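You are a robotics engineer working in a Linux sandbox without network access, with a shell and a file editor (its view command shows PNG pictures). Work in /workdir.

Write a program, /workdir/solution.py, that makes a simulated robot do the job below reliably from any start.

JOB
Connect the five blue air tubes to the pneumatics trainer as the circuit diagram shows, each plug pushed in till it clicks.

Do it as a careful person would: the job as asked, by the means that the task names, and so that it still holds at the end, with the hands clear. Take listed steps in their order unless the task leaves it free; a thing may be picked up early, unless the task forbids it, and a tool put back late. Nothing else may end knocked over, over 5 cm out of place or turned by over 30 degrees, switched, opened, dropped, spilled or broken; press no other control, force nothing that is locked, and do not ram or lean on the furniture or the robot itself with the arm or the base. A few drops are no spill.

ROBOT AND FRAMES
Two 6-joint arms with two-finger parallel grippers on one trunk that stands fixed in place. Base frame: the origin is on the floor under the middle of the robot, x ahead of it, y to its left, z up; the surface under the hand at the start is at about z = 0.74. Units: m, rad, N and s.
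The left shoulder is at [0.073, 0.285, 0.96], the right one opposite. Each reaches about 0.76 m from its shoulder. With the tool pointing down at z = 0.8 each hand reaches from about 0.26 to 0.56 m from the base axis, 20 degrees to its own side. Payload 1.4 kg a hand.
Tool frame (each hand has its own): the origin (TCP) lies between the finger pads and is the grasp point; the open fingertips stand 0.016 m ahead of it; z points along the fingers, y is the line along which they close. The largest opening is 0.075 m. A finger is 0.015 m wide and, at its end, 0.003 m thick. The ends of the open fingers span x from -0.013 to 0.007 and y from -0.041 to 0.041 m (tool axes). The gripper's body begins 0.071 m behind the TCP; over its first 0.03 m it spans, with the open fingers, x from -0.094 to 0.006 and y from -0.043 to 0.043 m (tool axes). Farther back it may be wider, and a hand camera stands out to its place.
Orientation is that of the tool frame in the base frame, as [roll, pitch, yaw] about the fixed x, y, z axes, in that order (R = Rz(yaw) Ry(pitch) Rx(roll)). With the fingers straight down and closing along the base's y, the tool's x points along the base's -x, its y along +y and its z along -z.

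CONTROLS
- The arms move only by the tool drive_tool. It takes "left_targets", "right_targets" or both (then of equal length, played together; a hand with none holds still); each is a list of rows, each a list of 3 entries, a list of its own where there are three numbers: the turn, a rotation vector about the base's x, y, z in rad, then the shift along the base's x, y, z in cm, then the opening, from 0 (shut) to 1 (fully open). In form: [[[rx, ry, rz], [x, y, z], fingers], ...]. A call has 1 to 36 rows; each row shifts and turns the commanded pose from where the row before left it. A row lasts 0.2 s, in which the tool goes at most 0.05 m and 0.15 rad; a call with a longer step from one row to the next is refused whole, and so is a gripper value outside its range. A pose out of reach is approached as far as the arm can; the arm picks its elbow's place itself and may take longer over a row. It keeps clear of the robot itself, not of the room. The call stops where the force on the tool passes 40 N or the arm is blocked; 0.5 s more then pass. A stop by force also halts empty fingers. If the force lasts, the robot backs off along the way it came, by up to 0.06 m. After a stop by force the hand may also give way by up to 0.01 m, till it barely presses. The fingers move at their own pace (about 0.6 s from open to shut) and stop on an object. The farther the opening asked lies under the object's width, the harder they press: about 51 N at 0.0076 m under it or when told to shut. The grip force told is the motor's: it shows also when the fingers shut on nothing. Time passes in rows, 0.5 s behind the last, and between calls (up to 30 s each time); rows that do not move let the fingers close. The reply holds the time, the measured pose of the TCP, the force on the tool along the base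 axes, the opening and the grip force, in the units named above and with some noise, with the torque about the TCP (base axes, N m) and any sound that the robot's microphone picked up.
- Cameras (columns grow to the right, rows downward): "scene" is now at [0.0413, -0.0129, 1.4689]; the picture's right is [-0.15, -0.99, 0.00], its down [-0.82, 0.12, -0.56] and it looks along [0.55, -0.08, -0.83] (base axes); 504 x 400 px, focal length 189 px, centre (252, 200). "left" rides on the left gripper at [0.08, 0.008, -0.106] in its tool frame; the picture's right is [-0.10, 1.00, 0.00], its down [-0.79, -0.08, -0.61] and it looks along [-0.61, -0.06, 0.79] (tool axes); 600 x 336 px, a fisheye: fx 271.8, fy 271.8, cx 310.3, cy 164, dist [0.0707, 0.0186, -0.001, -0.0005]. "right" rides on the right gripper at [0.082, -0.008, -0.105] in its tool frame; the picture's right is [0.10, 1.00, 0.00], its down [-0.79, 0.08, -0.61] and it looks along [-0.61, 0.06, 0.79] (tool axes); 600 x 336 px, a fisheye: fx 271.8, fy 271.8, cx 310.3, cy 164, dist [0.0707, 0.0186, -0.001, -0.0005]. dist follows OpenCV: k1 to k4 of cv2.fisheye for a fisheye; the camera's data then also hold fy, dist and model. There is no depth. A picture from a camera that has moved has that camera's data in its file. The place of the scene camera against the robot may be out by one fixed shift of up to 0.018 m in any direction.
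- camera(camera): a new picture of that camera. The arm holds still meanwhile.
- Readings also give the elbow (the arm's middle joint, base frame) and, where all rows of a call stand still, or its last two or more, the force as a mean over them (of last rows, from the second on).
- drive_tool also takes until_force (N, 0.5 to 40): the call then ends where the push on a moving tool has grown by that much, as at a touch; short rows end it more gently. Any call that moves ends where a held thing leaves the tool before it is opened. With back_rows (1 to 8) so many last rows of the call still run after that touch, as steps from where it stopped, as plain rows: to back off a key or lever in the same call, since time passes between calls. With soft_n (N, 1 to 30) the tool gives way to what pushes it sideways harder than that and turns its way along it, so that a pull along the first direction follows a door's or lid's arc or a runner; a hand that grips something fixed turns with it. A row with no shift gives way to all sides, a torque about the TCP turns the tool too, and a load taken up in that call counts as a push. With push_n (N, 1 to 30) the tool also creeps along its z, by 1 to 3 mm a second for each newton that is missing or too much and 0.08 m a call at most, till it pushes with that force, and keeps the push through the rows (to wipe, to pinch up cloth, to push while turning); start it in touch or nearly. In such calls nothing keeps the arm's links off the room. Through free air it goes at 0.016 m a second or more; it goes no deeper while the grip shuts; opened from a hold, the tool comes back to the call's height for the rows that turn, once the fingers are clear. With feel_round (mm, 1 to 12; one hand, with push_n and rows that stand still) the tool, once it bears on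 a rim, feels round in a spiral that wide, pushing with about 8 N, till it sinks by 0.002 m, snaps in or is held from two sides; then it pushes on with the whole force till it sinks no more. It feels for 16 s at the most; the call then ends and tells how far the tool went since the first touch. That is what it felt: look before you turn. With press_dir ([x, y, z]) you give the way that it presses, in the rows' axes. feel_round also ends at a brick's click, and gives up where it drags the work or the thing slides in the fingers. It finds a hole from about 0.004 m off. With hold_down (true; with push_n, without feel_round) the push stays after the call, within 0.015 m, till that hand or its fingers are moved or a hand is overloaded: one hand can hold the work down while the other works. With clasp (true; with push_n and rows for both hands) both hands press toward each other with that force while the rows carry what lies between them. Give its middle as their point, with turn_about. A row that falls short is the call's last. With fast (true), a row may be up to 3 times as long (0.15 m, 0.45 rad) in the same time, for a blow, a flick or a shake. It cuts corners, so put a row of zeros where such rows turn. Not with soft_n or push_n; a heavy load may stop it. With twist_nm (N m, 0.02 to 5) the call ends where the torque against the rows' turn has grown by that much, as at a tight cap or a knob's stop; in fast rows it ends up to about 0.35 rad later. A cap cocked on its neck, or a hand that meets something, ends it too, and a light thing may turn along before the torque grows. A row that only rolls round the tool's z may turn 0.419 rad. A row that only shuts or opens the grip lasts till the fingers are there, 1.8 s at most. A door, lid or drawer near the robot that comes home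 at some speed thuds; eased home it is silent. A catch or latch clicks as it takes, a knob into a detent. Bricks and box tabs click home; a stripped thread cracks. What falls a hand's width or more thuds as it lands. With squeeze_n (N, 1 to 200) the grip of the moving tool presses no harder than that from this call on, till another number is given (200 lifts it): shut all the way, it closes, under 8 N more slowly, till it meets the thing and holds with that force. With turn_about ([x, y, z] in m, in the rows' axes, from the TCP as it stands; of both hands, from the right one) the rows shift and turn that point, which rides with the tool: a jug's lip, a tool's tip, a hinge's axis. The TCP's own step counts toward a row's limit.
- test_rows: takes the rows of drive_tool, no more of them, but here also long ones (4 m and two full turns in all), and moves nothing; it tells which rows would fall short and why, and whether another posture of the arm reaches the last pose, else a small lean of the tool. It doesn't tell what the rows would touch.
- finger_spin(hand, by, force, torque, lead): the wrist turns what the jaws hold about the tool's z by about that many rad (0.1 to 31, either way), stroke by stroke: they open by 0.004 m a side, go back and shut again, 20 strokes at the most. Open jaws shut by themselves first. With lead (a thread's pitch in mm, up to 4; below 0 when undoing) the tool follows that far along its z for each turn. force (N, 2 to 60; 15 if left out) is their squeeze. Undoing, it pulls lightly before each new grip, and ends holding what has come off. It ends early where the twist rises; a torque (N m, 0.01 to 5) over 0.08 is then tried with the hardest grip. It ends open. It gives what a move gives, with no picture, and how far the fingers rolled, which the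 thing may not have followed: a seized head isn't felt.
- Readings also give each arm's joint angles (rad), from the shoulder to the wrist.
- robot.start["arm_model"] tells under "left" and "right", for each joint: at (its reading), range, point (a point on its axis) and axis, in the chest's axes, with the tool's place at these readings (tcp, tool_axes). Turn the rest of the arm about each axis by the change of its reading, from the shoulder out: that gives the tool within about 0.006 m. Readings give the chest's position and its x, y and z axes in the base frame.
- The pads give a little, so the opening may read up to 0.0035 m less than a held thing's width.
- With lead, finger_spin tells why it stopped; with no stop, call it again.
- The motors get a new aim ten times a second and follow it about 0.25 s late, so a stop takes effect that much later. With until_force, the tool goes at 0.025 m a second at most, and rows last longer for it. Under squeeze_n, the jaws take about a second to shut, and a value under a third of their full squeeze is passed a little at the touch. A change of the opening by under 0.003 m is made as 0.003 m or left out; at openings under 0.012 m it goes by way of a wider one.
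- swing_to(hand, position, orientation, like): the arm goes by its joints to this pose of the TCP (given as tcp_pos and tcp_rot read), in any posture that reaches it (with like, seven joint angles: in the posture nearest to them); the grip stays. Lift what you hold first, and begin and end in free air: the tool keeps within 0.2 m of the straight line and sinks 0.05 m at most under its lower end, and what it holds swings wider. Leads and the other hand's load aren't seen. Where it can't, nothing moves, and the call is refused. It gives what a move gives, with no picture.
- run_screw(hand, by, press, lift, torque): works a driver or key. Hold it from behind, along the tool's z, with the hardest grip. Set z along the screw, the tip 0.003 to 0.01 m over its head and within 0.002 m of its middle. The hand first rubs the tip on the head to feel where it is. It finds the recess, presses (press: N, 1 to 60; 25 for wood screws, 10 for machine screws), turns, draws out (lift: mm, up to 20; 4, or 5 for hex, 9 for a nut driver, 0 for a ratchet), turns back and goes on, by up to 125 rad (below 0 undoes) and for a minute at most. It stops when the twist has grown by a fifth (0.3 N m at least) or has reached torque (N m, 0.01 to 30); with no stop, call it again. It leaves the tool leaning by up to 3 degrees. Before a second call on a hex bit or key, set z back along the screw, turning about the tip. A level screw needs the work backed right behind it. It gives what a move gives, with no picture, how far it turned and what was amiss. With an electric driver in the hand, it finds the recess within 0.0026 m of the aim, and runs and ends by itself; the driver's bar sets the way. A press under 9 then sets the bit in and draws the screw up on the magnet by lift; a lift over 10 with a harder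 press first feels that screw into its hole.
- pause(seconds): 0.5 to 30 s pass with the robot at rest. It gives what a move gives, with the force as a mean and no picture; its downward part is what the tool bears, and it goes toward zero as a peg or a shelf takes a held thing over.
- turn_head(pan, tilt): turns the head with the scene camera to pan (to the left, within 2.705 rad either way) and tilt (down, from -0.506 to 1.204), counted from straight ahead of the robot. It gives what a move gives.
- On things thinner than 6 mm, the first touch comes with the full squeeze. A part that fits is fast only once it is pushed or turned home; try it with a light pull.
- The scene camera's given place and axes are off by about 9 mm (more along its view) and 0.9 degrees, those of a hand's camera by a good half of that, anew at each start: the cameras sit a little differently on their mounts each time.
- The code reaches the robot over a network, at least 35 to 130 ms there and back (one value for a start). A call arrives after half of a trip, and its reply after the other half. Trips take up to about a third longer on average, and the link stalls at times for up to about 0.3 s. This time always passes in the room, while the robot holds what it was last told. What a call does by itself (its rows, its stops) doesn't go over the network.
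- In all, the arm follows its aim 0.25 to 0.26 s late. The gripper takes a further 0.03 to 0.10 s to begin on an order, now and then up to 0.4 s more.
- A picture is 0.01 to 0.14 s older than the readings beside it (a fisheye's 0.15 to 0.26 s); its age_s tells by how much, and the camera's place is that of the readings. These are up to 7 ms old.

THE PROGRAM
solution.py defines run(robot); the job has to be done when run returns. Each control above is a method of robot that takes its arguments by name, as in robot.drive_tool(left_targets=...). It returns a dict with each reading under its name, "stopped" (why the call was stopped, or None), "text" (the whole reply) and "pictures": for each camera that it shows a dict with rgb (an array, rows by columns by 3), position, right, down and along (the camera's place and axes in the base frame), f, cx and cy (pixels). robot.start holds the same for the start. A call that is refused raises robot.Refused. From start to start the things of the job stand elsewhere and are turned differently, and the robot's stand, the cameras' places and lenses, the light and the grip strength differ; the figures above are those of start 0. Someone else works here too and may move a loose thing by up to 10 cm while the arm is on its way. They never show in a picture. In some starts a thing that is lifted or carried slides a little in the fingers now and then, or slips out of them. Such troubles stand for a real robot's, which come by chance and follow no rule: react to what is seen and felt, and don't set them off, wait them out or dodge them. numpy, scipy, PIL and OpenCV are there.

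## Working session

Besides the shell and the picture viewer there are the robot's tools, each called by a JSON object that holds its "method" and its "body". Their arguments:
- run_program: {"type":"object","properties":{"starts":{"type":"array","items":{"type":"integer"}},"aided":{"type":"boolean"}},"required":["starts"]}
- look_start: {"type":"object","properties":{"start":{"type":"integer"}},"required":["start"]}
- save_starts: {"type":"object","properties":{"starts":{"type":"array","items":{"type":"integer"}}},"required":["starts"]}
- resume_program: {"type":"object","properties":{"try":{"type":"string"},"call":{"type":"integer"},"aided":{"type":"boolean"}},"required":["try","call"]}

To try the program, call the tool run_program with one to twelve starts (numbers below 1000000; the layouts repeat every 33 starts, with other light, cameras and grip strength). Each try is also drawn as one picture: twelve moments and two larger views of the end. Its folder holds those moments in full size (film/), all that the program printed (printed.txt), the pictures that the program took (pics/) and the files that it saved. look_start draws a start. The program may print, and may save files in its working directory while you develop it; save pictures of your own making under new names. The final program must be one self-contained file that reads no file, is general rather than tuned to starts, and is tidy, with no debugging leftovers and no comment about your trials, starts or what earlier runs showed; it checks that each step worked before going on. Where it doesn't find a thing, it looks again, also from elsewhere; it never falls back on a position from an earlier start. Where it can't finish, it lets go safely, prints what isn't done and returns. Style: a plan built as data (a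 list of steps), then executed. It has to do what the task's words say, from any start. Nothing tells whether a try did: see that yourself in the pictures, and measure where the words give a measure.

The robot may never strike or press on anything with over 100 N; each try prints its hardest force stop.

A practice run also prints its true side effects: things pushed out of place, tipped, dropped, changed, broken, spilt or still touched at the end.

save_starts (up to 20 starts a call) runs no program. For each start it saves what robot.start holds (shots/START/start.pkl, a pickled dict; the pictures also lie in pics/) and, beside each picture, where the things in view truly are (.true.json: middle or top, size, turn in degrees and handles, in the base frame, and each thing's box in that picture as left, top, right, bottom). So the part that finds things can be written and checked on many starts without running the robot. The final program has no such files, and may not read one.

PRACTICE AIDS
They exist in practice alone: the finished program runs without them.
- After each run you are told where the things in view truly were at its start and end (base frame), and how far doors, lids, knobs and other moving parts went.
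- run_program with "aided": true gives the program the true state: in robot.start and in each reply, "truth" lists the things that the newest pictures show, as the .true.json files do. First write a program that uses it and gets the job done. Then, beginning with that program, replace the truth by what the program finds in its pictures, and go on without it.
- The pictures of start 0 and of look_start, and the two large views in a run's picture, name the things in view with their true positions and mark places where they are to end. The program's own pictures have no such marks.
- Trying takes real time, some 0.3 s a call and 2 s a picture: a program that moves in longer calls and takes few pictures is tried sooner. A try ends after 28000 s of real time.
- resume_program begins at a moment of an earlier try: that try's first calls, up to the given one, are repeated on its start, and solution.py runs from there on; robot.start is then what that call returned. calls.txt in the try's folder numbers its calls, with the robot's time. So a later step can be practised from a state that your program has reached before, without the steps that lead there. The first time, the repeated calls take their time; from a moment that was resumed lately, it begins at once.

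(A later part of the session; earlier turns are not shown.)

```bash
cd /workdir; cat src/0_base.py src/2_plugs.py
```

```text
"""Connect five air tubes to a pneumatics trainer as its circuit diagram shows.

The hand cameras are first calibrated on the trainer's ports, which also
locates the trainer.  The diagram is read and turned into a list of steps.
Each step finds a plug, takes it, measures how it sits in the fingers and
pushes it into its port until the click is heard.

Poses are 4 x 4 matrices in the base frame; units are m, rad and N.  A "read"
pose is what the motors report, a "true" pose is the calibrated one.
"""
import itertools
from dataclasses import dataclass, field

import cv2
import numpy as np

TABLE_HEIGHT = 0.74

# The trainer's frame: origin in the mouth of the air port, x into the ports, z up.
PORT_NAMES = ("air", "valve 1", "valve 2", "valve 4", "yellow IN", "yellow OUT",
              "green IN", "green OUT", "cylinder A", "cylinder B")
PORT_COLOURS = ("red", "grey", "grey", "grey", "yellow", "yellow", "green", "green", "grey", "grey")
PORT_Y = -np.array([0, 0.080, 0.125, 0.170, 0.2427, 0.2877, 0.3577, 0.4027, 0.4732, 0.5972])
PORTS = np.column_stack([0 * PORT_Y, PORT_Y, 0 * PORT_Y])
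PORT_HEIGHT = 0.045

# The diagram repeats the row of ports, smaller, on a board that leans back.
DIAGRAM_SCALE = 0.6015
DIAGRAM_LEAN = np.radians(30)
DOTS = DIAGRAM_SCALE * (PORTS - (PORTS[0] + PORTS[-1]) / 2)

# A plug along its axis, from its middle toward its tip.
PLUG_RADIUS, COLLAR_RADIUS = 0.006, 0.0055
PLUG_REAR, COLLAR, COLLAR_END, BODY_END, PLUG_TIP = -0.021, -0.0165, -0.012, 0.012, 0.021
TUBE_RADIUS = 0.003
TUBE_LENGTH = 0.364
TUBE_SPAN = 0.09
SEATED = -0.012

FULL_OPENING = 0.075
FINGERTIP = np.array([0.005, 0.0398, 0.016])
FINGER_OUTLINE = np.array([[0.0055, 0.0454, -0.0114], [0.0055, 0.0407, 0.016],
                           [0.005, 0.0379, 0.016], [-0.0055, 0.0379, 0.016],
                           [-0.0125, 0.0379, 0.0085], [-0.0135, 0.0379, -0.0114]])

X_AXIS, Y_AXIS, Z_AXIS = np.eye(3)


class Trouble(Exception):
    """A step did not work out."""


# ---------------------------------------------------------------- geometry

def unit(vector):
    return vector / np.linalg.norm(vector, axis=-1, keepdims=True)


def rotation(vector):
    return cv2.Rodrigues(np.array(vector, float))[0]


def rotation_vector(matrix):
    return cv2.Rodrigues(np.array(matrix, float))[0].ravel()


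def orthonormal(matrix):
    left, _, right = np.linalg.svd(np.array(matrix, float))
    return left @ right


def pose(position=(0, 0, 0), turn=np.eye(3)):
    result = np.eye(4)
    result[:3, :3], result[:3, 3] = turn, position
    return result


def inverse(frame):
    return pose(-frame[:3, :3].T @ frame[:3, 3], frame[:3, :3].T)


def apply(frame, points):
    return np.asarray(points) @ frame[:3, :3].T + frame[:3, 3]


def shifted(frame, offset):
    return pose(offset) @ frame


def turn_about(point, vector):
    turn = rotation(vector)
    return pose(point - turn @ point, turn)


def difference(start, end):
    """Shift and rotation vector from one pose to another, as six numbers."""
    return np.r_[end[:3, 3] - start[:3, 3], rotation_vector(end[:3, :3] @ start[:3, :3].T)]


def advanced(frame, step):
    return pose(frame[:3, 3] + step[:3], rotation(step[3:]) @ frame[:3, :3])


def hand_pose(position, tilt, yaw=0.0):
    """Fingers down, then tilted so that they point ahead along the given yaw."""
    return pose(position, rotation(yaw * Z_AXIS) @ rotation((np.pi - tilt) * Y_AXIS))


def direction(yaw, pitch=0.0):
    return np.stack([np.cos(yaw) * np.cos(pitch), np.sin(yaw) * np.cos(pitch),
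                     np.sin(pitch) + 0 * yaw], axis=-1)


def wrapped(angle):
    return (angle + np.pi) % (2 * np.pi) - np.pi


def jacobian(function, values, step=1e-5):
    base = function(values)
    columns = [(function(values + delta) - base) / step for delta in step * np.eye(len(values))]
    return base, np.column_stack(columns)


@dataclass
class Posture:
    """Where the joints are, roughly what gravity puts on them, and how they shift the tool."""
    points: np.ndarray
    axes: np.ndarray
    torques: np.ndarray
    levers: np.ndarray


class Chain:
    """Kinematics of one arm."""

    def __init__(self, model, chest):
        self.live = [j for j, axis in enumerate(model["axis"]) if np.any(axis)]
        self.zero = np.array(model["at"])[self.live]
        self.limits = np.array(model["range"])[self.live]
        self.points = apply(chest, np.array(model["point"])[self.live])
        self.axes = unit(np.array(model["axis"])[self.live] @ chest[:3, :3].T)
        self.tool = chest @ pose(model["tcp"], orthonormal(model["tool_axes"]).T)
        usual = hand_pose([0.4, 0.3 * np.sign(self.points[0, 1]), 0.85], 0.0)
        self.usual = self.posture(self.solve(usual)[0])

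    def forward(self, angles):
        """The tool's pose, and a point on and the axis of every joint."""
        motion, points, axes = np.eye(4), [], []
        for point, axis, angle in zip(self.points, self.axes, angles - self.zero):
            points.append(apply(motion, point))
            axes.append(motion[:3, :3] @ axis)
            motion = motion @ turn_about(point, axis * angle)
        return motion @ self.tool, np.array(points), np.array(axes)

    def jacobian(self, angles, point):
        _, points, axes = self.forward(angles)
        return np.vstack([np.cross(axes, point - points).T, axes.T])

    def solve(self, target):
        """Joint angles for a pose, and how far the tool then stays from it."""
        angles = self.zero.copy()
        now, wanted = (frame[:3, 3] - self.points[0] for frame in (self.tool, target))
        angles[0] += self.axes[0, 2] * wrapped(np.arctan2(wanted[1], wanted[0])
                                               - np.arctan2(now[1], now[0]))
        weights = np.repeat([1, 0.2], 3)
        for _ in range(30):
            tool, points, axes = self.forward(angles)
            error = weights * difference(tool, target)
            if np.linalg.norm(error) < 2e-5:
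                break
            slope = weights[:, None] * np.vstack([np.cross(axes, tool[:3, 3] - points).T, axes.T])
            step = np.linalg.solve(slope.T @ slope + 1e-4 * np.eye(6), slope.T @ error)
            angles = np.clip(angles + step / max(1, abs(step).max() / 0.5), *self.limits.T)
        return angles, np.linalg.norm(error)

    def posture(self, angles):
        tool, points, axes = self.forward(angles)
        centres = np.array([points[1:3].mean(0), points[2:4].mean(0), points[4], points[5],
                            apply(tool, [-0.03, 0, -0.09])])
        weights = -9.81 * np.outer([1.2, 1.0, 0.45, 0.4, 0.7], Z_AXIS)
        torques = [axes[j] @ np.cross(centres - points[j], weights)[max(j - 1, 0):].sum(0)
                   for j in range(6)]
        return Posture(points, axes, np.array(torques), np.cross(axes, tool[:3, 3] - points).T)


# ---------------------------------------------------------------- pictures

class Shot:
    """A picture with its lens; `frame` is the best known pose of the camera."""

    def __init__(self, picture):
        self.rgb = np.asarray(picture["rgb"], np.float32)
        self.centre = np.array([picture["cx"], picture["cy"]])
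        self.focal = np.array([picture["f"], picture.get("fy", picture["f"])])
        self.distortion = picture["dist"] if picture.get("model") == "fisheye" else None
        axes = orthonormal([picture["right"], picture["down"], picture["along"]]).T
        self.read_frame = self.frame = pose(picture["position"], axes)

    def pixels(self, points, frame=None):
        x, y, z = np.moveaxis(apply(inverse(self.frame if frame is None else frame), points), -1, 0)
        if self.distortion is None:
            scale = 1 / np.maximum(z, 1e-3)
        else:
            radius = np.hypot(x, y) + 1e-12
            scale = self._bent(np.arctan2(radius, z)) / radius
        return self.centre + self.focal * np.stack([x * scale, y * scale], axis=-1)

    def _bent(self, angle):
        return angle * np.polyval(np.r_[self.distortion[::-1], 1], angle ** 2)

    def rays(self, pixels):
        flat = (np.asarray(pixels) - self.centre) / self.focal
        radius = np.linalg.norm(flat, axis=-1, keepdims=True) + 1e-12
        angle = np.arctan(radius)
        if self.distortion is not None:
            angles = np.linspace(0, 1.6, 800)
            angle = np.interp(radius, self._bent(angles), angles)
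        local = np.concatenate([flat / radius * np.sin(angle), np.cos(angle)], axis=-1)
        return local @ self.frame[:3, :3].T

    def sample(self, image, points, outside=0.0):
        return sample(image, self.pixels(points), outside)


def sample(image, pixels, outside=0.0):
    """Bilinear samples of an image at an array of (column, row) places."""
    flat = np.asarray(pixels, np.float32).reshape(-1, 2)
    padded = np.vstack([flat, np.zeros((1024 - len(flat) % 1024, 2), np.float32)])
    values = cv2.remap(image, padded.reshape(-1, 1024, 2), None, cv2.INTER_LINEAR,
                       borderValue=(outside,) * 4)
    values = values.reshape((len(padded),) + image.shape[2:])[:len(flat)]
    return values.reshape(np.shape(pixels)[:-1] + image.shape[2:])


def plane_grid(frame, rows, columns, step):
    """Points of a frame's xy plane: x runs with the rows, y with the columns."""
    x, y = np.meshgrid(np.arange(*rows, step), np.arange(*columns, step), indexing="ij")
    return apply(frame, np.stack([x, y, 0 * x], axis=-1))


def blurred(image, sigma):
    return cv2.GaussianBlur(image, (0, 0), sigma)


def blueness(rgb):
    return (rgb[..., 2] - rgb[..., 0]) / (rgb.sum(-1) + 30)


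def ring_samples(image, radius, count=8):
    """The image as seen from `count` places on a circle about each pixel."""
    size = image.shape[::-1]
    return np.array([cv2.warpAffine(image, np.c_[np.eye(2), radius * direction(angle)[:2]], size,
                                    borderMode=cv2.BORDER_REPLICATE)
                     for angle in np.arange(count) * 2 * np.pi / count])


def peaks(image, allowed, spacing):
    """Local maxima as (column, row) with sub-pixel precision, the highest first."""
    top = (image >= cv2.dilate(image, np.ones((spacing, spacing), np.uint8))) & allowed
    rows, columns = np.add(np.nonzero(top[1:-1, 1:-1]), 1)
    middle = image[rows, columns]

    def vertex(before, after):
        return 0.5 * (before - after) / np.minimum(before - 2 * middle + after, -1e-9)

    places = np.column_stack([columns + vertex(image[rows, columns - 1], image[rows, columns + 1]),
                              rows + vertex(image[rows - 1, columns], image[rows + 1, columns])])
    return places[np.argsort(-middle)]


# ---------------------------------------------------------------- plugs and tubes

DARK, BRASS, BLUE, SEEN = range(4)
LENGTH_SPREAD = 0.004


def gripper_mask(shot, camera_in_tool, gap):
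    """Which pixels the hand's own fingers and body leave free."""
    finger = np.array([[0.006, 0, 0.016], [-0.005, 0, 0.016], [-0.024, 0, -0.01], [-0.046, 0, -0.035],
                       [-0.046, 0, -0.07], [0.006, 0, -0.07], [0.006, 0.003, 0.016],
                       [0.006, 0.006, -0.01], [0.006, 0.025, -0.06], [0.006, 0.025, -0.07]])
    body = list(itertools.product([0.006], np.linspace(-0.062, 0.062, 9), [-0.054, -0.12]))
    hidden = np.zeros(shot.rgb.shape[:2], np.uint8)
    for part in ((finger + [0, gap / 2, 0]) * [1, -1, 1], finger + [0, gap / 2, 0], body):
        cv2.fillConvexPoly(hidden, cv2.convexHull(np.int32(shot.pixels(part, camera_in_tool))), 1)
    return cv2.dilate(hidden, np.ones((7, 7), np.uint8)) == 0


def colour_layers(shot, table, free):
    """How dark, brassy and blue each pixel is against the table, and whether it is seen."""
    probes = plane_grid(table, (-0.28, -0.02), (-0.7, 0.1), 0.01)
    usable = shot.sample(free.astype(np.float32), probes) > 0.99
    samples = shot.sample(shot.rgb, probes[usable]) if usable.sum() > 20 else shot.rgb[free]
    ratio = shot.rgb / (np.median(samples, 0) + 1)
    warmth = (ratio[..., 0] - ratio[..., 2]) / (ratio.mean(-1) + 0.1)
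    light = ratio.max(-1)
    around = cv2.morphologyEx(blurred(light, 1.5), cv2.MORPH_CLOSE, np.ones((41, 41), np.uint8))
    dark = (0.85 - light / np.clip(around, 0.55, 1.3)) / 0.5
    layers = np.dstack([dark, (warmth - 0.08) / 0.5, (-warmth - 0.08) / 0.75, free])
    return np.clip(layers, 0, 1).astype(np.float32)


def side_spots(places, radius, colour):
    return [(place, radius, side * np.pi / 2, side, 0, colour) for place in places for side in (-1, 1)]


def arc_spots(place, radius, forward, colour, angles=(-0.7, -0.25, 0.25, 0.7)):
    return [(place, radius, angle, 0, forward, colour) for angle in angles]


# Spots on a plug's colour edges: place along the axis, radius, angle from the side
# that faces the camera, the edge's outward direction (sideways, forward), colour inside.
LYING_EDGES = np.array(side_spots(np.linspace(-0.009, 0.009, 4), PLUG_RADIUS, DARK)
                       + arc_spots(BODY_END, PLUG_RADIUS, 1, DARK)
                       + arc_spots(COLLAR_END, PLUG_RADIUS, -1, DARK)
                       + side_spots((-0.015, -0.019), COLLAR_RADIUS, BRASS)
                       + arc_spots(COLLAR_END, COLLAR_RADIUS, 1, BRASS)
                       + arc_spots(PLUG_REAR, TUBE_RADIUS, -1, BRASS, (-0.4, 0.4))
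                       + side_spots((-0.026, -0.031, -0.036), TUBE_RADIUS, BLUE)
                       + arc_spots(PLUG_REAR, TUBE_RADIUS, 1, BLUE, (-0.4, 0.4)))
HELD_EDGES = np.array(arc_spots(BODY_END, PLUG_RADIUS, 1, DARK, (-0.6, -0.45, -0.3, 0.3, 0.45, 0.6))
                      + arc_spots(COLLAR_END, COLLAR_RADIUS, 1, BRASS, np.linspace(-0.6, 0.6, 6))
                      + side_spots((-0.025,), TUBE_RADIUS, BLUE)
                      + arc_spots(PLUG_REAR, TUBE_RADIUS, 1, BLUE, np.linspace(-0.7, 0.7, 6)))


def edge_contrasts(shot, edges, centres, axes, reach):
    """Contrast and visibility of each edge spot for plugs at the given places.

    The colour is sampled `reach` pixels to either side of the edge.
    """
    place, radius, angle, sideways, forward, colour = edges.T
    sight = centres - shot.frame[:3, 3]
    width = np.minimum(reach * np.linalg.norm(sight, axis=1) / shot.focal[0], 0.003)
    across = unit(np.cross(axes, sight))
    basis = np.stack([axes, np.cross(axes, across), across, unit(np.cross(sight, across))], axis=1)
    spots = np.column_stack([place, radius * np.cos(angle), radius * np.sin(angle), 0 * place])
    normals = np.column_stack([0 * place, 0 * place, sideways, forward])
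    spots, normals = centres[:, None] + spots @ basis, width[:, None, None] * (normals @ basis)
    inner, outer = shot.sample(shot.layers, np.array([spots - normals, spots + normals]))
    seen = inner[..., SEEN] * outer[..., SEEN]
    return (inner - outer)[:, np.arange(len(colour)), colour.astype(int)] * seen, seen


def plug_scores(shots, candidates, reach, edges=LYING_EDGES):
    """How well plugs (x, y, z, yaw, pitch) match in each of their three colours."""
    centres, axes = candidates[:, :3], direction(candidates[:, 3], candidates[:, 4])
    contrast, seen = np.sum([edge_contrasts(shot, edges, centres, axes, reach) for shot in shots], 0)
    groups = np.eye(3)[edges[:, 5].astype(int)]
    return contrast @ groups / np.maximum(seen @ groups, groups.sum(0))


def best_near(merit, start, spread, rounds=9, count=150):
    """Cross-entropy search; `merit` gets candidates and how far the search has come."""
    random = np.random.default_rng(0)
    mean, covariance = np.array(start, float), np.diag(np.square(spread))
    for stage in np.linspace(0, 1, rounds):
        candidates = np.vstack([mean, random.multivariate_normal(mean, covariance, count)])
        elite = candidates[np.argsort(-merit(candidates, stage))[:count // 8]]
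        covariance = 0.2 * covariance + 0.8 * (elite - mean).T @ (elite - mean) / len(elite)
        mean = elite.mean(0)
    return mean


@dataclass(eq=False)
class Plug:
    centre: np.ndarray
    yaw: float
    pitch: float
    score: float = 0.0

    @property
    def axis(self):
        return direction(self.yaw, self.pitch)

    @property
    def frame(self):
        """x along the plug, y level."""
        return pose(self.centre, rotation(self.yaw * Z_AXIS) @ rotation(-self.pitch * Y_AXIS))

    def at(self, places):
        return self.centre + np.multiply.outer(places, self.axis)


def fit_plug(shots, plug, table_z):
    """The plug's place refined by the pictures; lying flat on the table is a little preferred."""
    def merit(candidates, stage):
        lowest = candidates[:, 2] - 0.012 * abs(np.sin(candidates[:, 4])) - table_z - PLUG_RADIUS
        return (plug_scores(shots, candidates, 2.6 - 1.4 * stage) @ [0.5, 0.3, 0.2]
                - 3 * abs(lowest) - 0.05 * abs(candidates[:, 4]))

    best = best_near(merit, np.r_[plug.centre, plug.yaw, plug.pitch], [0.003, 0.003, 0.003, 0.12, 0.12])
    return Plug(best[:3], wrapped(best[3]), best[4], plug_scores(shots, best[None], 1.8).min())


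def fit_held_plug(shot, expected, weights):
    """The plug between the fingers: it can only have slid or tipped in their plane.

    Returns its frame and the scores of its three colours.
    """
    yaw, pitch = np.arctan2(expected[1, 0], expected[0, 0]), np.arcsin(expected[2, 0])

    def placed(moves):
        centres = expected[:3, 3] + moves[:, :2] @ expected[:3, [0, 2]].T
        return np.column_stack([centres, np.full(len(moves), yaw), pitch + moves[:, 2]])

    def merit(moves, stage):
        surprise = np.log1p(np.square(moves / [0.002, 0.002, 0.06]).sum(1))
        return plug_scores([shot], placed(moves), 5 - 3.5 * stage, HELD_EDGES) @ weights - 0.03 * surprise

    move = best_near(merit, np.zeros(3), [0.004, 0.004, 0.15], count=400)
    return (expected @ pose([move[0], 0, move[1]], rotation(-move[2] * Y_AXIS)),
            plug_scores([shot], placed(move[None]), 2.5, HELD_EDGES)[0])


def find_plugs(shots, table, known=()):
    """All plugs on or a little over the table, found by their brass collars."""
    table_z, guesses = table[2, 3], []
    heights, yaws = (grid.ravel() for grid in np.meshgrid(
        table_z + np.array([0.006, 0.011, 0.017, 0.024, 0.032, 0.042]), np.radians(np.arange(0, 360, 12))))
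    for shot in shots:
        origin = shot.frame[:3, 3]
        brass, blue = (blurred(shot.layers[..., colour] * shot.layers[..., SEEN], 2) for colour in (BRASS, BLUE))
        near_blue = cv2.dilate(blue, np.ones((25, 25), np.uint8)) > 0.25
        for ray in shot.rays(peaks(brass - blurred(brass, 6), (brass > 0.2) & near_blue, 9)[:40]):
            collars = origin + np.outer((heights + 0.003 - origin[2]) / min(ray[2], -0.05), ray)
            if -0.42 < apply(inverse(table), collars[0])[0] < 0.08:
                candidates = np.column_stack([collars + 0.017 * direction(yaws) - 0.003 * Z_AXIS, yaws, 0 * yaws])
                scores = plug_scores(shots, candidates, 3.0)
                scores = scores.min(1) + scores.mean(1) - 3 * (heights - heights.min())
                best = candidates[scores.argmax()]
                guesses.append((Plug(best[:3], best[3], 0.0, scores.max()), origin, ray))
    plugs = list(known)
    for guess, origin, ray in sorted(guesses, key=lambda guess: -guess[0].score):
        collars = np.reshape([plug.at(COLLAR) for plug in plugs], (-1, 3))
        if guess.score > 0.25 and (np.linalg.norm(np.cross(collars - origin, ray), axis=1) > 0.008).all():
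            plug = fit_plug(shots, guess, table_z)
            if plug.score > 0.3 and (np.linalg.norm(collars - plug.at(COLLAR), axis=1) > 0.008).all():
                plugs.append(plug)
    return plugs[len(known):]


class TubeMap:
    """For each cell of the space over the table, how surely a tube passes through it."""

    CELL = np.array([0.002, 0.002, 0.003])

    def __init__(self, shots, table):
        self.corner = table[:3, 3] + [-0.40, -0.85, TUBE_RADIUS]
        self.shape = np.array([225, 550, 21])
        self.layers = [(shot, np.dstack([blurred(shot.layers[..., BLUE], 1.0), shot.layers[..., SEEN]]))
                       for shot in shots]
        self.cells = np.full(self.shape, np.nan, np.float32)

    def at(self, points):
        """Values from 0 to 1; a place that no picture shows is given 0.5."""
        index = np.round((points - self.corner) / self.CELL).astype(int)
        inside = ((index >= 0) & (index < self.shape)).all(-1)
        flat = np.ravel_multi_index(np.moveaxis(index, -1, 0), self.shape, mode="clip")
        new = np.unique(flat[np.isnan(self.cells.flat[flat])])
        if len(new):
            self.cells.flat[new] = self.measure(
                self.corner + np.column_stack(np.unravel_index(new, self.shape)) * self.CELL)
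        return self.cells.flat[flat] * inside

    def measure(self, points):
        blue, seen = np.moveaxis([shot.sample(layers, points) for shot, layers in self.layers], -1, 0)
        return np.exp(((seen * np.log(blue + 0.1)).sum(0) + 0.3 * np.log(0.5)) / (seen.sum(0) + 0.3)) / 1.1


def follow_tube(tube_map, start, ends, beam=1200):
    """Cheapest smooth blue curves of a tube's length from one plug: {other plug: (cost, points)}."""
    step = 0.006
    turns, rises = (grid.ravel() for grid in np.meshgrid([0, -0.08, 0.08, -0.18, 0.18, -0.34, 0.34], [0, -0.12, 0.12]))
    places, costs = start.at([PLUG_REAR]), np.zeros(1)
    yaws, pitches, bends = np.array([start.yaw + np.pi]), np.array([-start.pitch]), np.zeros(1)
    floor, history, found = tube_map.corner[2], [], {}

    def path(index):
        points = []
        for earlier, links in history[::-1]:
            points.append(earlier[index])
            index = links[index]
        return np.array([start.at(PLUG_REAR)] + points[::-1])

    for count in range(1, int((TUBE_LENGTH + 0.02) / step)):
        parents = np.repeat(np.arange(len(costs)), len(turns))
        turn, rise = np.tile(turns, len(costs)), np.tile(rises, len(costs))
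        yaws, pitches = yaws[parents] + turn, pitches[parents] + rise
        places = places[parents] + step * direction(yaws, pitches)
        costs = (costs[parents] + 3 * turn ** 2 + 6 * (turn - bends[parents]) ** 2 + 5 * rise ** 2
                 + 2 * abs(places[:, 2] - floor) - np.log(tube_map.at(places) + 0.05))
        bends = 0.6 * bends[parents] + 0.4 * turn
        order = np.argsort(costs)[:6 * beam]
        order = order[costs[order] < costs[order[0]] + 25]
        cells = np.column_stack([places[order] / [0.0025, 0.0025, 0.004], yaws[order] / 0.12, pitches[order] / 0.2])
        keys = np.round(cells).astype(np.int64) @ 1000 ** np.arange(5)
        keep = order[np.sort(np.unique(keys, return_index=True)[1])[:beam]]
        places, costs, yaws, pitches, bends = (values[keep] for values in (places, costs, yaws, pitches, bends))
        history.append((places, parents[keep]))
        if count == 15:
            found[None] = (np.inf, path(0))
        for end in ends if count * step > TUBE_LENGTH - 0.03 else ():
            gap = end.at(PLUG_REAR) - places
            ahead = gap @ end.axis
            total = (costs + 0.3 * (TUBE_LENGTH / step - count) + ((gap ** 2).sum(1) - ahead ** 2) / 0.003 ** 2
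                     + wrapped(yaws - end.yaw) ** 2 / 0.25 ** 2 + 100 * (abs(ahead) > step)
                     + ((count * step + ahead - TUBE_LENGTH) / LENGTH_SPREAD) ** 2)
            best = total.argmin()
            if total[best] < min(costs[best] + 50, found.get(end, (np.inf,))[0]):
                found[end] = (total[best], path(best))
    return found


def cheapest_matching(plugs, costs):
    """Total cost and pairs of the best matching; a plug may stay single at a price."""
    if not plugs:
        return 0.0, []
    first, *rest = plugs
    total, pairs = cheapest_matching(rest, costs)
    choices = [(total + 25, pairs)]
    for other in rest:
        if (first, other) in costs:
            total, pairs = cheapest_matching([plug for plug in rest if plug is not other], costs)
            choices.append((total + costs[first, other], pairs + [(first, other)]))
    return min(choices, key=lambda choice: choice[0])


class Scene:
    """The plugs and tubes that a few pictures show, and which plugs belong together."""

    def __init__(self, shots, calibration, seated, joined):
        self.shots, self.table = shots, calibration.table
        yaw = calibration.values[3]
        self.seated = {port: Plug(apply(calibration.trainer, PORTS[port] + SEATED * X_AXIS), yaw, 0.0)
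                       for port in seated}
        self.loose = find_plugs(shots, self.table, list(self.seated.values()))
        self.plugs = self.loose + list(self.seated.values())
        self.partner = {self.seated[a]: self.seated[b] for pair in joined for a, b in (pair, pair[::-1])}
        self.open_ends = [plug for plug in self.plugs if plug not in self.partner]
        tube_map = TubeMap(shots, self.table)
        self.traces = {}
        for plug in self.plugs:
            ends = [self.partner[plug]] if plug in self.partner else self.open_ends
            self.traces[plug] = follow_tube(tube_map, plug, [end for end in ends if end is not plug])
        self.costs = {}
        for one, other in itertools.permutations(self.open_ends, 2):
            found = [self.traces[a][b][0] for a, b in ((one, other), (other, one)) if b in self.traces[a]]
            apart = np.linalg.norm(one.centre - other.centre)
            if found:
                self.costs[one, other] = np.mean(found) + 4 * (2 - len(found))
            elif apart < 0.15 and one in self.loose and other in self.loose:
                self.costs[one, other] = 40 + 50 * abs(apart - TUBE_SPAN) + 3 * abs(wrapped(one.yaw - other.yaw))
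        self.total, pairs = cheapest_matching(self.open_ends, self.costs)
        self.partner.update(pairs + [pair[::-1] for pair in pairs])

    def certainty(self, plug):
        """How much dearer the best matching is in which this plug has another partner or none."""
        link = {plug, self.partner.get(plug)}
        others = {pair: cost for pair, cost in self.costs.items() if set(pair) != link}
        return cheapest_matching(self.open_ends, others)[0] - self.total

    def curve(self, plug):
        """The tube from a plug on, to its end if that was found."""
        traces = self.traces[plug]
        return traces.get(self.partner.get(plug), traces[None])[1]

    def is_left_end(self, plug):
        """Whether the tube's bow runs to the right, seen from behind the plug."""
        if self.partner.get(plug) in self.traces[plug]:
            steps = np.diff(self.curve(plug), axis=0)
            return wrapped(np.diff(np.arctan2(steps[:, 1], steps[:, 0]))).sum() > 0
        other = self.partner[plug].centre if plug in self.partner else self.curve(plug)[-1]
        return apply(inverse(plug.frame), other)[1] < 0

    def obstacles(self, plug):
        """Balls (x, y, z, radius, whether rigid) of everything but a plug and its bit of tube."""
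        balls = [np.zeros((0, 5))]
        for other in self.plugs:
            curve = self.curve(other)
            if other is plug:
                curve = curve[10:]
            elif other is self.partner.get(plug):
                curve = curve[:30]
            if other is not plug:
                balls.append([[*centre, PLUG_RADIUS, other not in self.loose]
                              for centre in other.at(np.linspace(-0.017, 0.013, 7))])
            balls.append([[*centre, TUBE_RADIUS, False] for centre in curve])
        return np.vstack(balls)
```

```bash
cd /workdir; grep -v "approach" runs/022_start5/notes.txt | cut -c1-220
```

```text
35 diagram [(0, 1), (2, 6), (3, 4), (5, 8), (7, 9)] [1.    0.981 1.    0.984 1.   ] 0.5442
35 order ((0, 1), (2, 6), (3, 4), (5, 8), (7, 9)) [0.539 0.305 0.783]
45 GRASP (0, 1) left 0 [0.418 0.329 0.744] 0.0329 0.45 -0.01 0.03 0.0933
47 refit [ 0.13  -0.019  0.315] 0.6309 [0.717 0.702 0.987] [-1.9  0.5 -1.6 -0.4 -0.1  0. ]
50 at grasp [-2.1  0.4  1.6  3.7  6.1  0.3]
51 closed 0.0104 [-0.2  0.4  2.1  1.8 -1.8 -0.5]
54 held 0.0104 [-2.2  0.3 -1.7 -0.1 -8.5 -8. ] [-1.2  0.3 -1.3 -0.1 -8.6 -8. ] [0.996 0.89  1.   ]
56 held 0.0104 [-1.1  0.8 -2.1  0.  -0.2  0. ] [-1.3  0.8 -2.8  0.  -3.3  0. ] [0.241 0.907 0.996]
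61 probe [-0.032 -0.017  0.003] [3.3 0.7 0.3] 0.8585
62 pulse 22 [11.1  0.8  0.2] True
74 certainty 39.5388
74 partner ok [ -35.6 -118.2  -37.2] -21.7828
74 GRASP (0, 1) left 1 [0.488 0.188 0.745] -0.3802 0.45 -0.01 0.03 0.0
76 refit [ 0.282 -0.12  -0.241] 0.6739 [0.653 0.861 1.   ] [-2.4  0.9 -1.1  0.1 -2.5  0. ]
79 at grasp [-0.9  0.3  0.3  0.5  3.1  1.2]
80 closed 0.0104 [ 0.4 -0.2  0.6  1.4  0.6 -0. ]
83 held 0.0104 [-2.6  0.  -0.6  0.5 -8.4 -6. ] [-1.8  0.  -0.3  0.5 -7.2 -6. ] [1.    0.915 0.998]
85 held 0.0104 [-2.1 -0.3 -0.7 -0.6  0.3  1. ] [-2.1 -0.3 -1.5 -0.6 -1.1  1. ] [0.331 0.944 0.998]
90 probe [-0.038 -0.019  0.009] [ 2.9 -0.2  1.3] 0.7338
91 pulse 22 [10.3 -0.   1.3] True
103 GRASP (2, 6) right 6 [ 0.483 -0.057  0.743] 0.2857 0.45 -0.01 0.03 0.0205
110 refit [-1.2  0.5  2. ] 0.7124 [0.786 0.789 0.998] [-1.5  0.1 -0.9  0.5 -0.8  0. ]
113 at grasp [-0.4  0.   1.4  5.6  3.8 -2. ]
114 closed 0.0104 [-0.   0.2  1.6  5.8  2.9 -1.9]
115 resync [  2.4   1.8   7.9   9.9 -13.2   0.4]
117 resync [-4.1  0.4 -3.4 -6.3 11.  -0.4]
119 held 0.0104 [-2.4  0.4  0.6  1.1 -8.5 -8. ] [-1.8  0.4  1.3  1.1 -9.1 -8. ] [0.927 0.916 0.992]
120 resync [ 4.2 -0.5 -3.2  1.3 -5.9  1.4]
122 held 0.0104 [-2.5  0.9 -0.7  0.3 -0.1  1. ] [-3.7  0.9 -1.8  0.3 -4.   1. ] [0.334 0.981 0.971]
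123 resync [-5.4 -0.6  2.8  4.9 14.6 -0.9]
125 held 0.0104 [-2.8 -1.   0.4  0.4 -9.4 -8. ] [ -3.3  -1.    0.5   0.4 -10.1  -8. ] [0.85  0.829 0.956]
126 resync [ 4.9  0.3 -2.5 -4.3 -9.7 -0.5]
128 held 0.0104 [-3.2  0.3 -1.2  0.6  0.1  2. ] [-4.7  0.3 -1.6  0.7 -2.8  2. ] [0.181 0.933 0.902]
129 resync [-7.1 -0.9  1.   1.5 11.5  4.3]
131 held 0.0104 [ -2.9  -0.1   0.9   0.6 -10.   -8. ] [-2.7 -0.1  0.8  0.6 -9.8 -8. ] [0.955 0.793 0.978]
132 resync [  6.9   0.3  -1.6  -2.1 -13.4  -5.5]
134 held 0.0104 [-2.8  0.8 -1.1  0.6 -0.1  1. ] [-3.7  0.8 -1.6  0.6 -2.8  1. ] [0.255 0.916 0.956]
139 probe [ 0.006  0.009 -0.047] [ 2.5 -0.5  1.1] 0.7602
140 pulse 22 [ 9.8 -0.5  2. ] True
149 resync [-3.9 -0.3 -1.6 -7.6 20.7  2.4]
152 resync [-10.3 -12.8   8.  -39.1  29.9   4.8]
153 resync [ -5.2  -5.4  -1.4 -23.3  25.8   2.7]
155 certainty 37.2295
155 partner ok [-72.4 151.5 -37.5] 39.6018
155 GRASP (2, 6) left 2 [0.452 0.099 0.745] 0.6912 0.45 -0.01 0.019 0.9453
156 resync [ 17.8  17.2  -2.9  70.8 -66.8  -5.2]
163 refit [ 0.741  0.206 -0.598] 0.6876 [0.722 0.816 0.997] [-1.   0.3 -1.9 -0.3 -0.2  0. ]
166 at grasp [-0.9 -1.4  1.9 -7.1 -2.6  1.8]
167 closed 0.0104 [-1.3 -1.   1.8 -3.7 -1.2  1.5]
168 resync [ 3.6 -1.8  3.8 -5.2 -8.3  2.7]
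171 held 0.0104 [-1.1 -0.3 -0.9 -1.7 -8.4 -8. ] [-1.  -0.3 -0.3 -1.7 -8.  -8. ] [0.999 0.951 0.994]
172 resync [-2.1  1.7 -4.7 14.4  3.7 -2.8]
174 held 0.0104 [-0.8 -1.1 -1.3 -0.7  0.4  0. ] [-1.2 -1.1 -1.9 -0.7 -2.   0. ] [0.42  0.949 0.992]
181 probe [-0.029 -0.015 -0.001] [3.6 0.6 2.7] 0.382
182 pulse 22 [11.8 -0.   1.1] True
187 resync [-0.5 -5.1 -2.3 -6.4  5.2 -0.9]
195 GRASP (3, 4) left 3 [ 0.383 -0.158  0.745] -0.9998 0.45 -0.01 0.03 1.1733
196 resync [ 0.2  3.6  4.4  0.  -8.9  0.8]
198 resync [ 1.9  4.1 -3.2 -4.2  1.2  4.4]
206 GRASP (3, 4) left 3 [ 0.383 -0.157  0.745] -0.997 0.45 -0.01 0.03 1.1675
207 resync [ -0.9   1.2   4.8   2.5 -12.1  -1.9]
213 resync [ 0.3  2.4 -7.2 10.1  6.3  0.2]
215 refit [-1.4  0.7  2. ] 0.7213 [0.718 0.89  0.998] [-2.9  1.1  0.8  0.1 -2.2  0. ]
218 at grasp [-0.9  0.7  0.4  3.9  5.4 -3.8]
219 closed 0.0104 [ 0.  -0.1  1.1  0.5  3.4 -5.8]
220 resync [  2.3  -1.6  10.1 -12.8 -10.    1.8]
223 held 0.0104 [-2.8 -0.5  0.6 -0.2 -8.2 -5. ] [-1.8 -0.5  0.6 -0.2 -7.  -5. ] [0.995 0.901 0.872]
224 resync [-0.2  1.5 -7.7  2.2 12.7  1.6]
226 held 0.0104 [-1.7  1.8 -0.7  0.3 -0.2  1. ] [-18.8   1.7   5.    0.3 -13.3   1. ] [0.155 0.978 0.926]
227 resync [-5.  -1.2  3.2 -3.2  0.1 -7.5]
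229 held 0.0104 [-2.4  0.8 -0.4  0.  -7.5 -6. ] [-2.2  0.8 -0.4  0.  -7.1 -6. ] [0.999 0.908 0.981]
230 resync [ 5.5  0.7 -1.2  1.  -5.8  5.5]
232 held 0.0104 [-1.7 -0.3 -1.1 -0.7 -0.   1. ] [-1.8 -0.3 -1.5 -0.7 -1.5  1. ] [0.72  0.944 0.986]
237 probe [-0.049 -0.009  0.023] [3.6 0.1 1. ] 0.8155
238 pulse 22 [11.1  0.1  1.6] True
250 certainty 0.0
250 PARTNER NOT FOUND [ 0.438 -0.015  0.746]
250 no grasp
258 certainty 38.1377
258 partner ok [ -88.4 -150.3  -37.5] -38.2479
258 GRASP (3, 4) left 4 [ 0.437 -0.014  0.745] -0.6676 0.6 -0.01 0.03 7.8395
260 refit [-0.237 -0.059 -0.04 ] 0.3198 [0.241 0.065 0.532] [-1.   1.  -0.9 -0.4 -3.4  0. ]
260 TROUBLE the plug is no longer where it was seen
272 certainty 39.5326
272 partner ok [ -88.4 -150.3  -37.5] -38.1331
272 GRASP (3, 4) left 4 [ 0.436 -0.014  0.745] -0.6655 0.6 -0.014 0.03 7.6561
274 refit [-0.533  0.346  0.636] 0.2982 [0.198 0.064 0.436] [-2.1  1.4 -0.4 -0.4 -2.9  0. ]
274 TROUBLE the plug is no longer where it was seen
286 certainty 38.6818
286 partner ok [ -88.4 -150.2  -37.5] -38.5819
286 GRASP (3, 4) left 4 [ 0.436 -0.013  0.746] -0.6734 0.45 -0.014 0.019 7.4245
287 resync [-2.9  1.2 -4.5  7.8  2.3 -4.2]
289 refit [-0.031 -0.356 -0.29 ] 0.2986 [0.253 0.083 0.454] [-1.9  1.3 -0.6 -0.  -2.4  0. ]
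298 at grasp [-0.9  0.   0.3  5.9  4.1 -0.3]
299 closed 0.0104 [ 0.4 -0.7  0.8  2.7  0.4 -0.4]
300 resync [ 3.9 -3.  13.  -6.1 -4.5  1.1]
302 resync [-25.8  37.  -11.9 117.2 105.6  28.1]
303 resync [-26.9  27.4  -9.4 112.2 102.1   0.2]
304 resync [-22.8  23.4  -2.7  99.2  91.4 -10.5]
304 TROUBLE the left hand does not get where it should
307 Traceback (most recent call last):
  File "solution.py", line 1544, in run
    job.plug_in(pair); job.plug_in(pair)
                       ~~~~~~~~~~~^^^^^^
  File "solution.py", line 1482, in plug_in
    raise Trouble(f"no plug for {pair}")
<run_path>.Trouble: no plug for (3, 4)
```

```bash
cd /workdir; grep -v "approach" runs/022_start9/notes.txt | cut -c1-200; ls runs/022_start5 runs/022_start5/film; cat showpics.py; cat runs/022_start5/printed.txt | tail -30
```

```text
35 diagram [(0, 1), (2, 6), (3, 4), (5, 8), (7, 9)] [1.    0.967 1.    0.976 1.   ] 0.562
35 order ((0, 1), (2, 6), (3, 4), (5, 8), (7, 9)) [0.54  0.254 0.784]
45 GRASP (0, 1) left 0 [0.404 0.207 0.745] 0.2417 0.45 -0.01 0.03 0.1892
47 refit [-0.109  0.016  0.562] 0.6443 [0.698 0.763 0.996] [-0.631 -0.653 -0.742 -0.112  0.946  0.   ]
50 at grasp [-0.5 -0.2  1.2  4.1  2.6  2.2]
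51 closed 0.0105 [ 0.4 -0.5  1.4  2.6  1.2  1.2]
54 held 0.0105 [-1.   1.3 -0.9 -0.1 -8.1 -9. ] [ -0.9   1.3  -0.1  -0.1 -10.   -9. ] [0.944 0.752 0.969]
56 held 0.0105 [-1.5 -0.3 -0.6  0.6 -0.   1. ] [-1.1 -0.3 -1.3  0.6 -1.4  1. ] [0.408 0.944 0.993]
63 probe [-0.014 -0.013 -0.02 ] [ 2.9 -0.3  0.7] 0.8414
64 pulse 22 [7.1 0.1 0.6] False
65 stopped left stopped in row 9 (left hand): the arm was blocked; the commanded pose is now the measured one
65 pulse 26 [ 9.  -1.2 -0.2] True
69 resync [ -6.8  -0.3  -5.7 -12.3  30.2  -3.6]
77 certainty 40.2028
77 partner ok [-124.9 -153.8  -37.3] -57.7029
77 GRASP (0, 1) left 1 [0.401 0.101 0.747] -1.0071 0.45 -0.01 0.03 0.0
79 refit [ 0.322  0.008 -0.603] 0.7003 [0.724 0.871 0.999] [-0.9 -0.3 -0.8  1.3 -5.1 -5. ]
82 at grasp [-0.6  2.8 -0.8 -5.   6.9 -2. ]
83 closed 0.0105 [-1.3  1.9 -0.8 -3.9  7.2 -2. ]
84 resync [ 1.5 -3.1  4.9  1.8 -9.7  4.1]
87 held 0.0105 [-0.8  0.2 -0.6  1.2 -8.1 -8. ] [-0.5  0.2 -0.4  1.2 -7.6 -8. ] [0.94  0.901 0.974]
88 resync [-1.1  1.3 -5.3 -2.6  9.2  1.4]
90 held 0.0105 [-0.1 -1.1 -1.3  0.2  0.2  0. ] [ 0.4 -1.1 -2.2  0.2 -1.1  0. ] [0.524 0.917 0.992]
97 probe [-0.025 -0.018 -0.007] [ 3.9 -0.3  2.5] 0.4881
98 pulse 22 [ 8.7 -0.3  1.3] False
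99 pulse 26 [13.   0.   1.5] True
111 GRASP (2, 6) left 2 [0.492 0.131 0.745] -0.1773 0.45 -0.01 0.03 0.0035
113 refit [-0.843 -0.654  0.937] 0.6736 [0.758 0.749 1.   ] [-2.3  0.2  0.2  0.5 -0.5  0. ]
116 at grasp [-1.2  0.9 -0.5  3.6  3.1 10.1]
117 closed 0.0105 [-1.   1.  -0.4  6.6  0.7  5.7]
118 resync [  1.7  -1.8   8.7  -7.  -17.9  -1.4]
121 held 0.0105 [-2.6  0.5  1.6  0.4 -8.1 -7. ] [-2.3  0.5  1.5  0.4 -8.2 -7. ] [1.    0.908 0.996]
122 resync [-0.2  3.1 -8.5  5.6 11.5 -2.6]
124 held 0.0105 [-2.9 -0.4 -0.6 -0.3  0.3  1. ] [-2.6 -0.4 -1.3 -0.3 -1.8  1. ] [0.847 0.95  1.   ]
129 probe [-0.023 -0.015 -0.009] [ 2.6 -0.   1.4] 0.7176
130 pulse 22 [10.2 -0.2  1.5] True
142 certainty 39.5003
142 partner ok [ -36.6 -112.   -38.3] -20.3103
142 GRASP (2, 6) right 6 [0.489 0.018 0.746] -0.3545 0.45 -0.01 0.03 0.0
148 resync [-2.3 -1.9 -5.4 -3.6  4.4  0.5]
150 refit [ 1.4 -0.1 -1.6] 0.6791 [0.763 0.743 0.996] [ 0.  -0.3 -1.9 -0.3  0.4  0. ]
153 at grasp [-2.3  0.2  1.5 -1.1  4.1 -0.7]
154 closed 0.0105 [-0.2  1.4  1.3  4.1 -2.   1.8]
155 resync [ 3.9  3.3 12.3 10.8 -8.7  1.7]
157 resync [ -4.9  -3.7  -6.  -11.2   6.5   8.1]
159 held 0.0105 [-1.2  0.6 -0.5  2.  -8.7 -9. ] [ -0.5   0.6  -0.1   2.  -10.   -9. ] [0.987 0.816 0.99 ]
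161 held 0.0105 [-0.234  0.65  -0.449 -0.148  0.111  1.   ] [-0.8  0.7 -0.9 -0.1 -2.   1. ] [0.681 0.894 0.988]
168 probe [ 0.013  0.012 -0.053] [3.2 0.2 3.3] 0.2249
177 probe [ 0.667  0.034 -0.065] [ 5.1 -0.1  0.2] 0.9798
178 pulse 22 [12.7  0.   1. ] True
186 resync [ -3.   -3.3   2.8 -11.4  -4.6   2.7]
189 resync [-0.1 -0.1 -1.2 13.3 18.8  3.1]
192 resync [  0.4   5.1  -3.4   2.1 -10.   -2.8]
194 GRASP (3, 4) left 3 [0.419 0.023 0.744] 0.4572 0.3 -0.01 0.024 0.4685
196 refit [-0.5  0.2  1.1] 0.55 [0.727 0.791 0.622] [-1.8 -0.1 -0.6 -0.4 -0.2  0. ]
199 at grasp [-0.5  0.3  0.7  2.1 -2.2  2. ]
200 closed 0.0105 [-0.4 -0.1  0.8  0.2  1.5  2.2]
201 resync [  2.1  -3.3   7.7 -11.3 -11.3  -0.8]
203 resync [-6.6  8.3 -4.8 34.9 18.   0.6]
205 held 0.0105 [-4.2  0.8 -0.4 -0.5  1.1  1. ] [-3.4  0.8  1.  -0.5  0.8  1. ] [0.999 0.99  0.25 ]
205 TROUBLE the plug has slipped out of the fingers
209 resync [  4.9  -8.7  -1.2 -26.7  -5.3   7. ]
217 GRASP (3, 4) left 3 [ 0.46  -0.177  0.746] -0.3877 0.6 -0.01 0.03 1.1972
219 resync [ 4.6  5.4 -0.3 -0.3 -1.8 -3. ]
227 GRASP (3, 4) left 3 [ 0.46  -0.178  0.744] -0.3791 0.6 -0.01 0.03 1.1997
229 resync [ -0.7  -2.    4.9   2.3 -13.   -2.2]
232 resync [ 0.5  2.9 -7.4 14.3 11.2  7.8]
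236 refit [-0.4  0.2  1.2] 0.6091 [0.647 0.649 0.904] [-2.6 -0.4 -0.5  0.6 -0.6  0. ]
239 at grasp [-1.6 -1.5  0.6  2.2 -3.4 12.1]
240 closed 0.0102 [-0.7 -1.2  1.5  4.4 -2.1 13.4]
242 resync [  0.2   0.2   7.1 -14.   -8.2 -12.8]
244 held 0.0102 [ -4.9  -0.    0.8   0.2 -17.3 -16. ] [ -4.2  -0.    1.6   0.2 -16.6 -16. ] [0.964 0.773 0.979]
246 held 0.0102 [-3.7 -1.2 -0.3 -0.4 -0.1  1. ] [-2.5 -1.2 -1.5 -0.5 -3.3  1. ] [0.616 0.878 0.98 ]
248 held 0.0102 [ -4.3  -0.    1.4   0.4 -16.7 -16. ] [ -4.1  -0.    1.    0.4 -16.7 -16. ] [0.996 0.798 0.924]
249 resync [ 1.6 -1.4 -5.   1.6  1.7  3.1]
251 held 0.0102 [-4.3 -0.4 -0.4  0.3 -0.1  1. ] [-3.3 -0.4 -0.7  0.3 -2.6  1. ] [0.363 0.818 0.983]
252 resync [-2.2 -2.8  4.6 -7.2 -2.2 -2.7]
254 held 0.0102 [ -3.9   0.5   1.1  -0.  -17.  -16. ] [ -3.6   0.5   1.2  -0.  -16.9 -16. ] [0.972 0.809 0.868]
255 resync [ 3.7  2.3 -3.2  5.8 -0.6  9.5]
257 held 0.0102 [-3.8 -0.9 -0.1  0.4  0.   1. ] [-2.8 -0.9 -0.9  0.4 -2.5  1. ] [0.183 0.838 0.974]
260 probe [-0.131 -0.01   0.098] [2.6 0.1 0.8] 0.8299
261 pulse 22 [ 8.8 -0.2  1.1] True
270 resync [-5.  -1.3  0.1  2.5 15.4  0.7]
274 certainty 5.5664
274 partner ok [-141.2 -155.8  -37.4] -63.6533
274 GRASP (3, 4) left 4 [ 0.383 -0.071  0.747] -1.111 0.45 -0.01 0.03 0.0
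276 refit [ 0.288 -0.161 -0.607] 0.6937 [0.759 0.866 0.999] [-1.6 -0.2 -0.8  1.2 -5.3 -5. ]
279 at grasp [-1.4  0.6  1.6 14.7  2.5  9.3]
280 closed 0.0105 [-0.8  0.1  1.5 15.2  1.7  9.7]
281 resync [  3.4  -0.4   6.6 -18.8 -15.5  -5. ]
283 resync [-0.1  3.9 -3.9 -6.7  9.6  6.3]
285 held 0.0105 [-1.1 -0.3 -0.9  1.5 -7.6 -7. ] [-0.5 -0.3 -0.9  1.5 -7.2 -7. ] [0.992 0.925 0.994]
287 held 0.0105 [ 0.1 -0.1 -2.3  0.3  0.4  1. ] [ 0.2 -0.1 -2.7  0.3 -0.7  1. ] [0.903 0.98  0.997]
294 probe [-0.038 -0.02   0.009] [4.9 1.  0.2] 0.8741
295 pulse 22 [13.6  0.7  0.7] True
308 GRASP (5, 8) right 8 [ 0.483 -0.405  0.744] 0.4119 0.45 -0.01 0.03 1.6929
311 resync [-4.5 -4.2  0.8 -1.7 -0.2 -1.8]
316 resync [ 4.4  1.2 -2.7 -4.6  4.8  2.9]
318 GRASP (5, 8) right 8 [ 0.482 -0.404  0.745] 0.3904 0.45 -0.01 0.03 1.6878
319 resync [-5.3  2.5 -0.3 10.7  0.3  6.8]
321 refit [ 0.401 -0.102 -0.066] 0.6987 [0.764 0.743 1.   ] [-2.6 -0.3 -1.2 -0.1 -0.1  0. ]
324 at grasp [-3.2  1.  -0.2  3.9  5.4 -3.8]
325 closed 0.0105 [-0.3  0.3  0.3 -0.3 -6.3 -1.5]
326 resync [ 5.9 -2.9  7.6 -5.1 -9.6  0.2]
329 held 0.0105 [-3.3  0.1  0.8 -1.1 -9.1 -9. ] [-2.1  0.1  0.7 -1.1 -9.9 -9. ] [0.987 0.884 0.968]
330 resync [-0.3 -0.1 -5.7  4.9  6.  -1. ]
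332 held 0.0105 [-1.4  0.5 -0.9 -0.8  0.5  2. ] [-1.   0.5 -1.8 -0.8 -1.   2. ] [0.289 0.902 0.976]
335 probe [ 0.013  0.011 -0.054] [ 4.3 -0.4  0.1] 0.9051
336 pulse 22 [11.6 -0.2  0.1] True
348 certainty 38.6051
348 partner ok [-11.4  84.5 -38.4] 6.0854
348 GRASP (5, 8) right 5 [ 0.51  -0.134  0.746] 0.1062 0.45 -0.01 0.024 0.12
350 refit [ 0.405  0.133 -0.616] 0.6671 [0.712 0.806 1.   ] [-3.6  0.1 -0.3  0.8 -1.4  0. ]
353 at grasp [ 1.3 -0.3 -0.2  1.2  1.2  0.3]
354 closed 0.0105 [ 2.3 -0.2  0.4  3.2 -0.5  1.2]
357 held 0.0105 [-4.3  0.1  0.3 -2.4 -8.6 -8. ] [-2.8  0.1 -0.5 -2.4 -8.6 -8. ] [0.958 0.828 0.948]
359 held 0.0105 [-1.5  0.1 -1.3 -0.5  0.3  1. ] [-0.2  0.1 -2.1 -0.5 -0.4  1. ] [0.378 0.978 0.971]
360 resync [-3.6  3.1  2.1  8.4  5.1 -4.7]
362 held 0.0105 [-2.7  0.7  0.3 -2.7 -8.8 -8. ] [-0.9  0.7 -0.6 -2.7 -8.2 -8. ] [0.954 0.875 0.945]
363 resync [ 4.4 -2.3 -2.1 -4.8 -3.3 -1.8]
365 held 0.0105 [-0.5  0.2 -1.4  0.1  0.3  1. ] [-0.5  0.2 -1.9  0.1  0.3  1. ] [0.534 0.988 0.987]
370 probe [ 0.005  0.008 -0.046] [ 4.7 -1.5 -0.2] 0.8416
371 pulse 22 [13.6 -1.9  0.3] True
378 resync [-3.4 -4.1 -1.2 -3.6 -0.8 -0.1]
384 no grasp
386 resync [ -0.   -3.8  -3.7   1.3   6.7 -10.6]
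394 GRASP (7, 9) right 9 [ 0.423 -0.032  0.746] -0.1495 0.45 -0.006 0.019 7.9306
402 no grasp
410 no grasp
410 Traceback (most recent call last):
  File "solution.py", line 1544, in run
    job.plug_in(pair); job.plug_in(pair)
    ~~~~~~~~~~~^^^^^^
  File "solution.py", line 1482, in plug_in
    raise Trouble(f"no plug for {pair}")
<run_path>.Trouble: no plug for (7, 9)

runs/022_start5:
calls.txt
film
film.png
log.pkl
notes.txt
pics
printed.txt
solution.py

runs/022_start5/film:
00_0s.png
01_19s.png
02_43s.png
03_63s.png
04_86s.png
05_108s.png
06_136s.png
07_170s.png
08_213s.png
09_256s.png
10_321s.png
11_379s.png
import sys,lib,cv2,pickle,numpy as np
log,_=pickle.load(open(f'runs/{sys.argv[1]}/log.pkl','rb')); ims=[]
for c in sys.argv[2:]:
    i=int(c)
    while log[i][0]!='camera': i-=1
    h=log[i][1]['camera']; im=np.array(log[i][2]['pictures'][h]['rgb']); im=im[::-1,::-1] if h!='scene' else cv2.resize(im[60:330,10:494],(600,336))
    im=np.ascontiguousarray(im); cv2.putText(im,f'{i} {h}',(5,20),0,0.6,(255,255,0),2); ims.append(im)
lib.save('a',lib.grid(ims,3 if len(ims)>4 else 2),1 if len(ims)>4 else 1.3)
b.plug_in(pair); job.plug_in(pair)
                       ~~~~~~~~~~~^^^^^^
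  File "solution.py", line 1482, in plug_in
    raise Trouble(f"no plug for {pair}")
<run_path>.Trouble: no plug for (3, 4)

seated 5 calls 308
```

```bash
cd /workdir; python3 showpics.py 022_start5 189 191 193 195 244 246 248 250 260; cp v/a.png v/b.png; python3 showpics.py 022_start9 196 205 211 213 378 380 390 392 394
```

```text
(no output)
```

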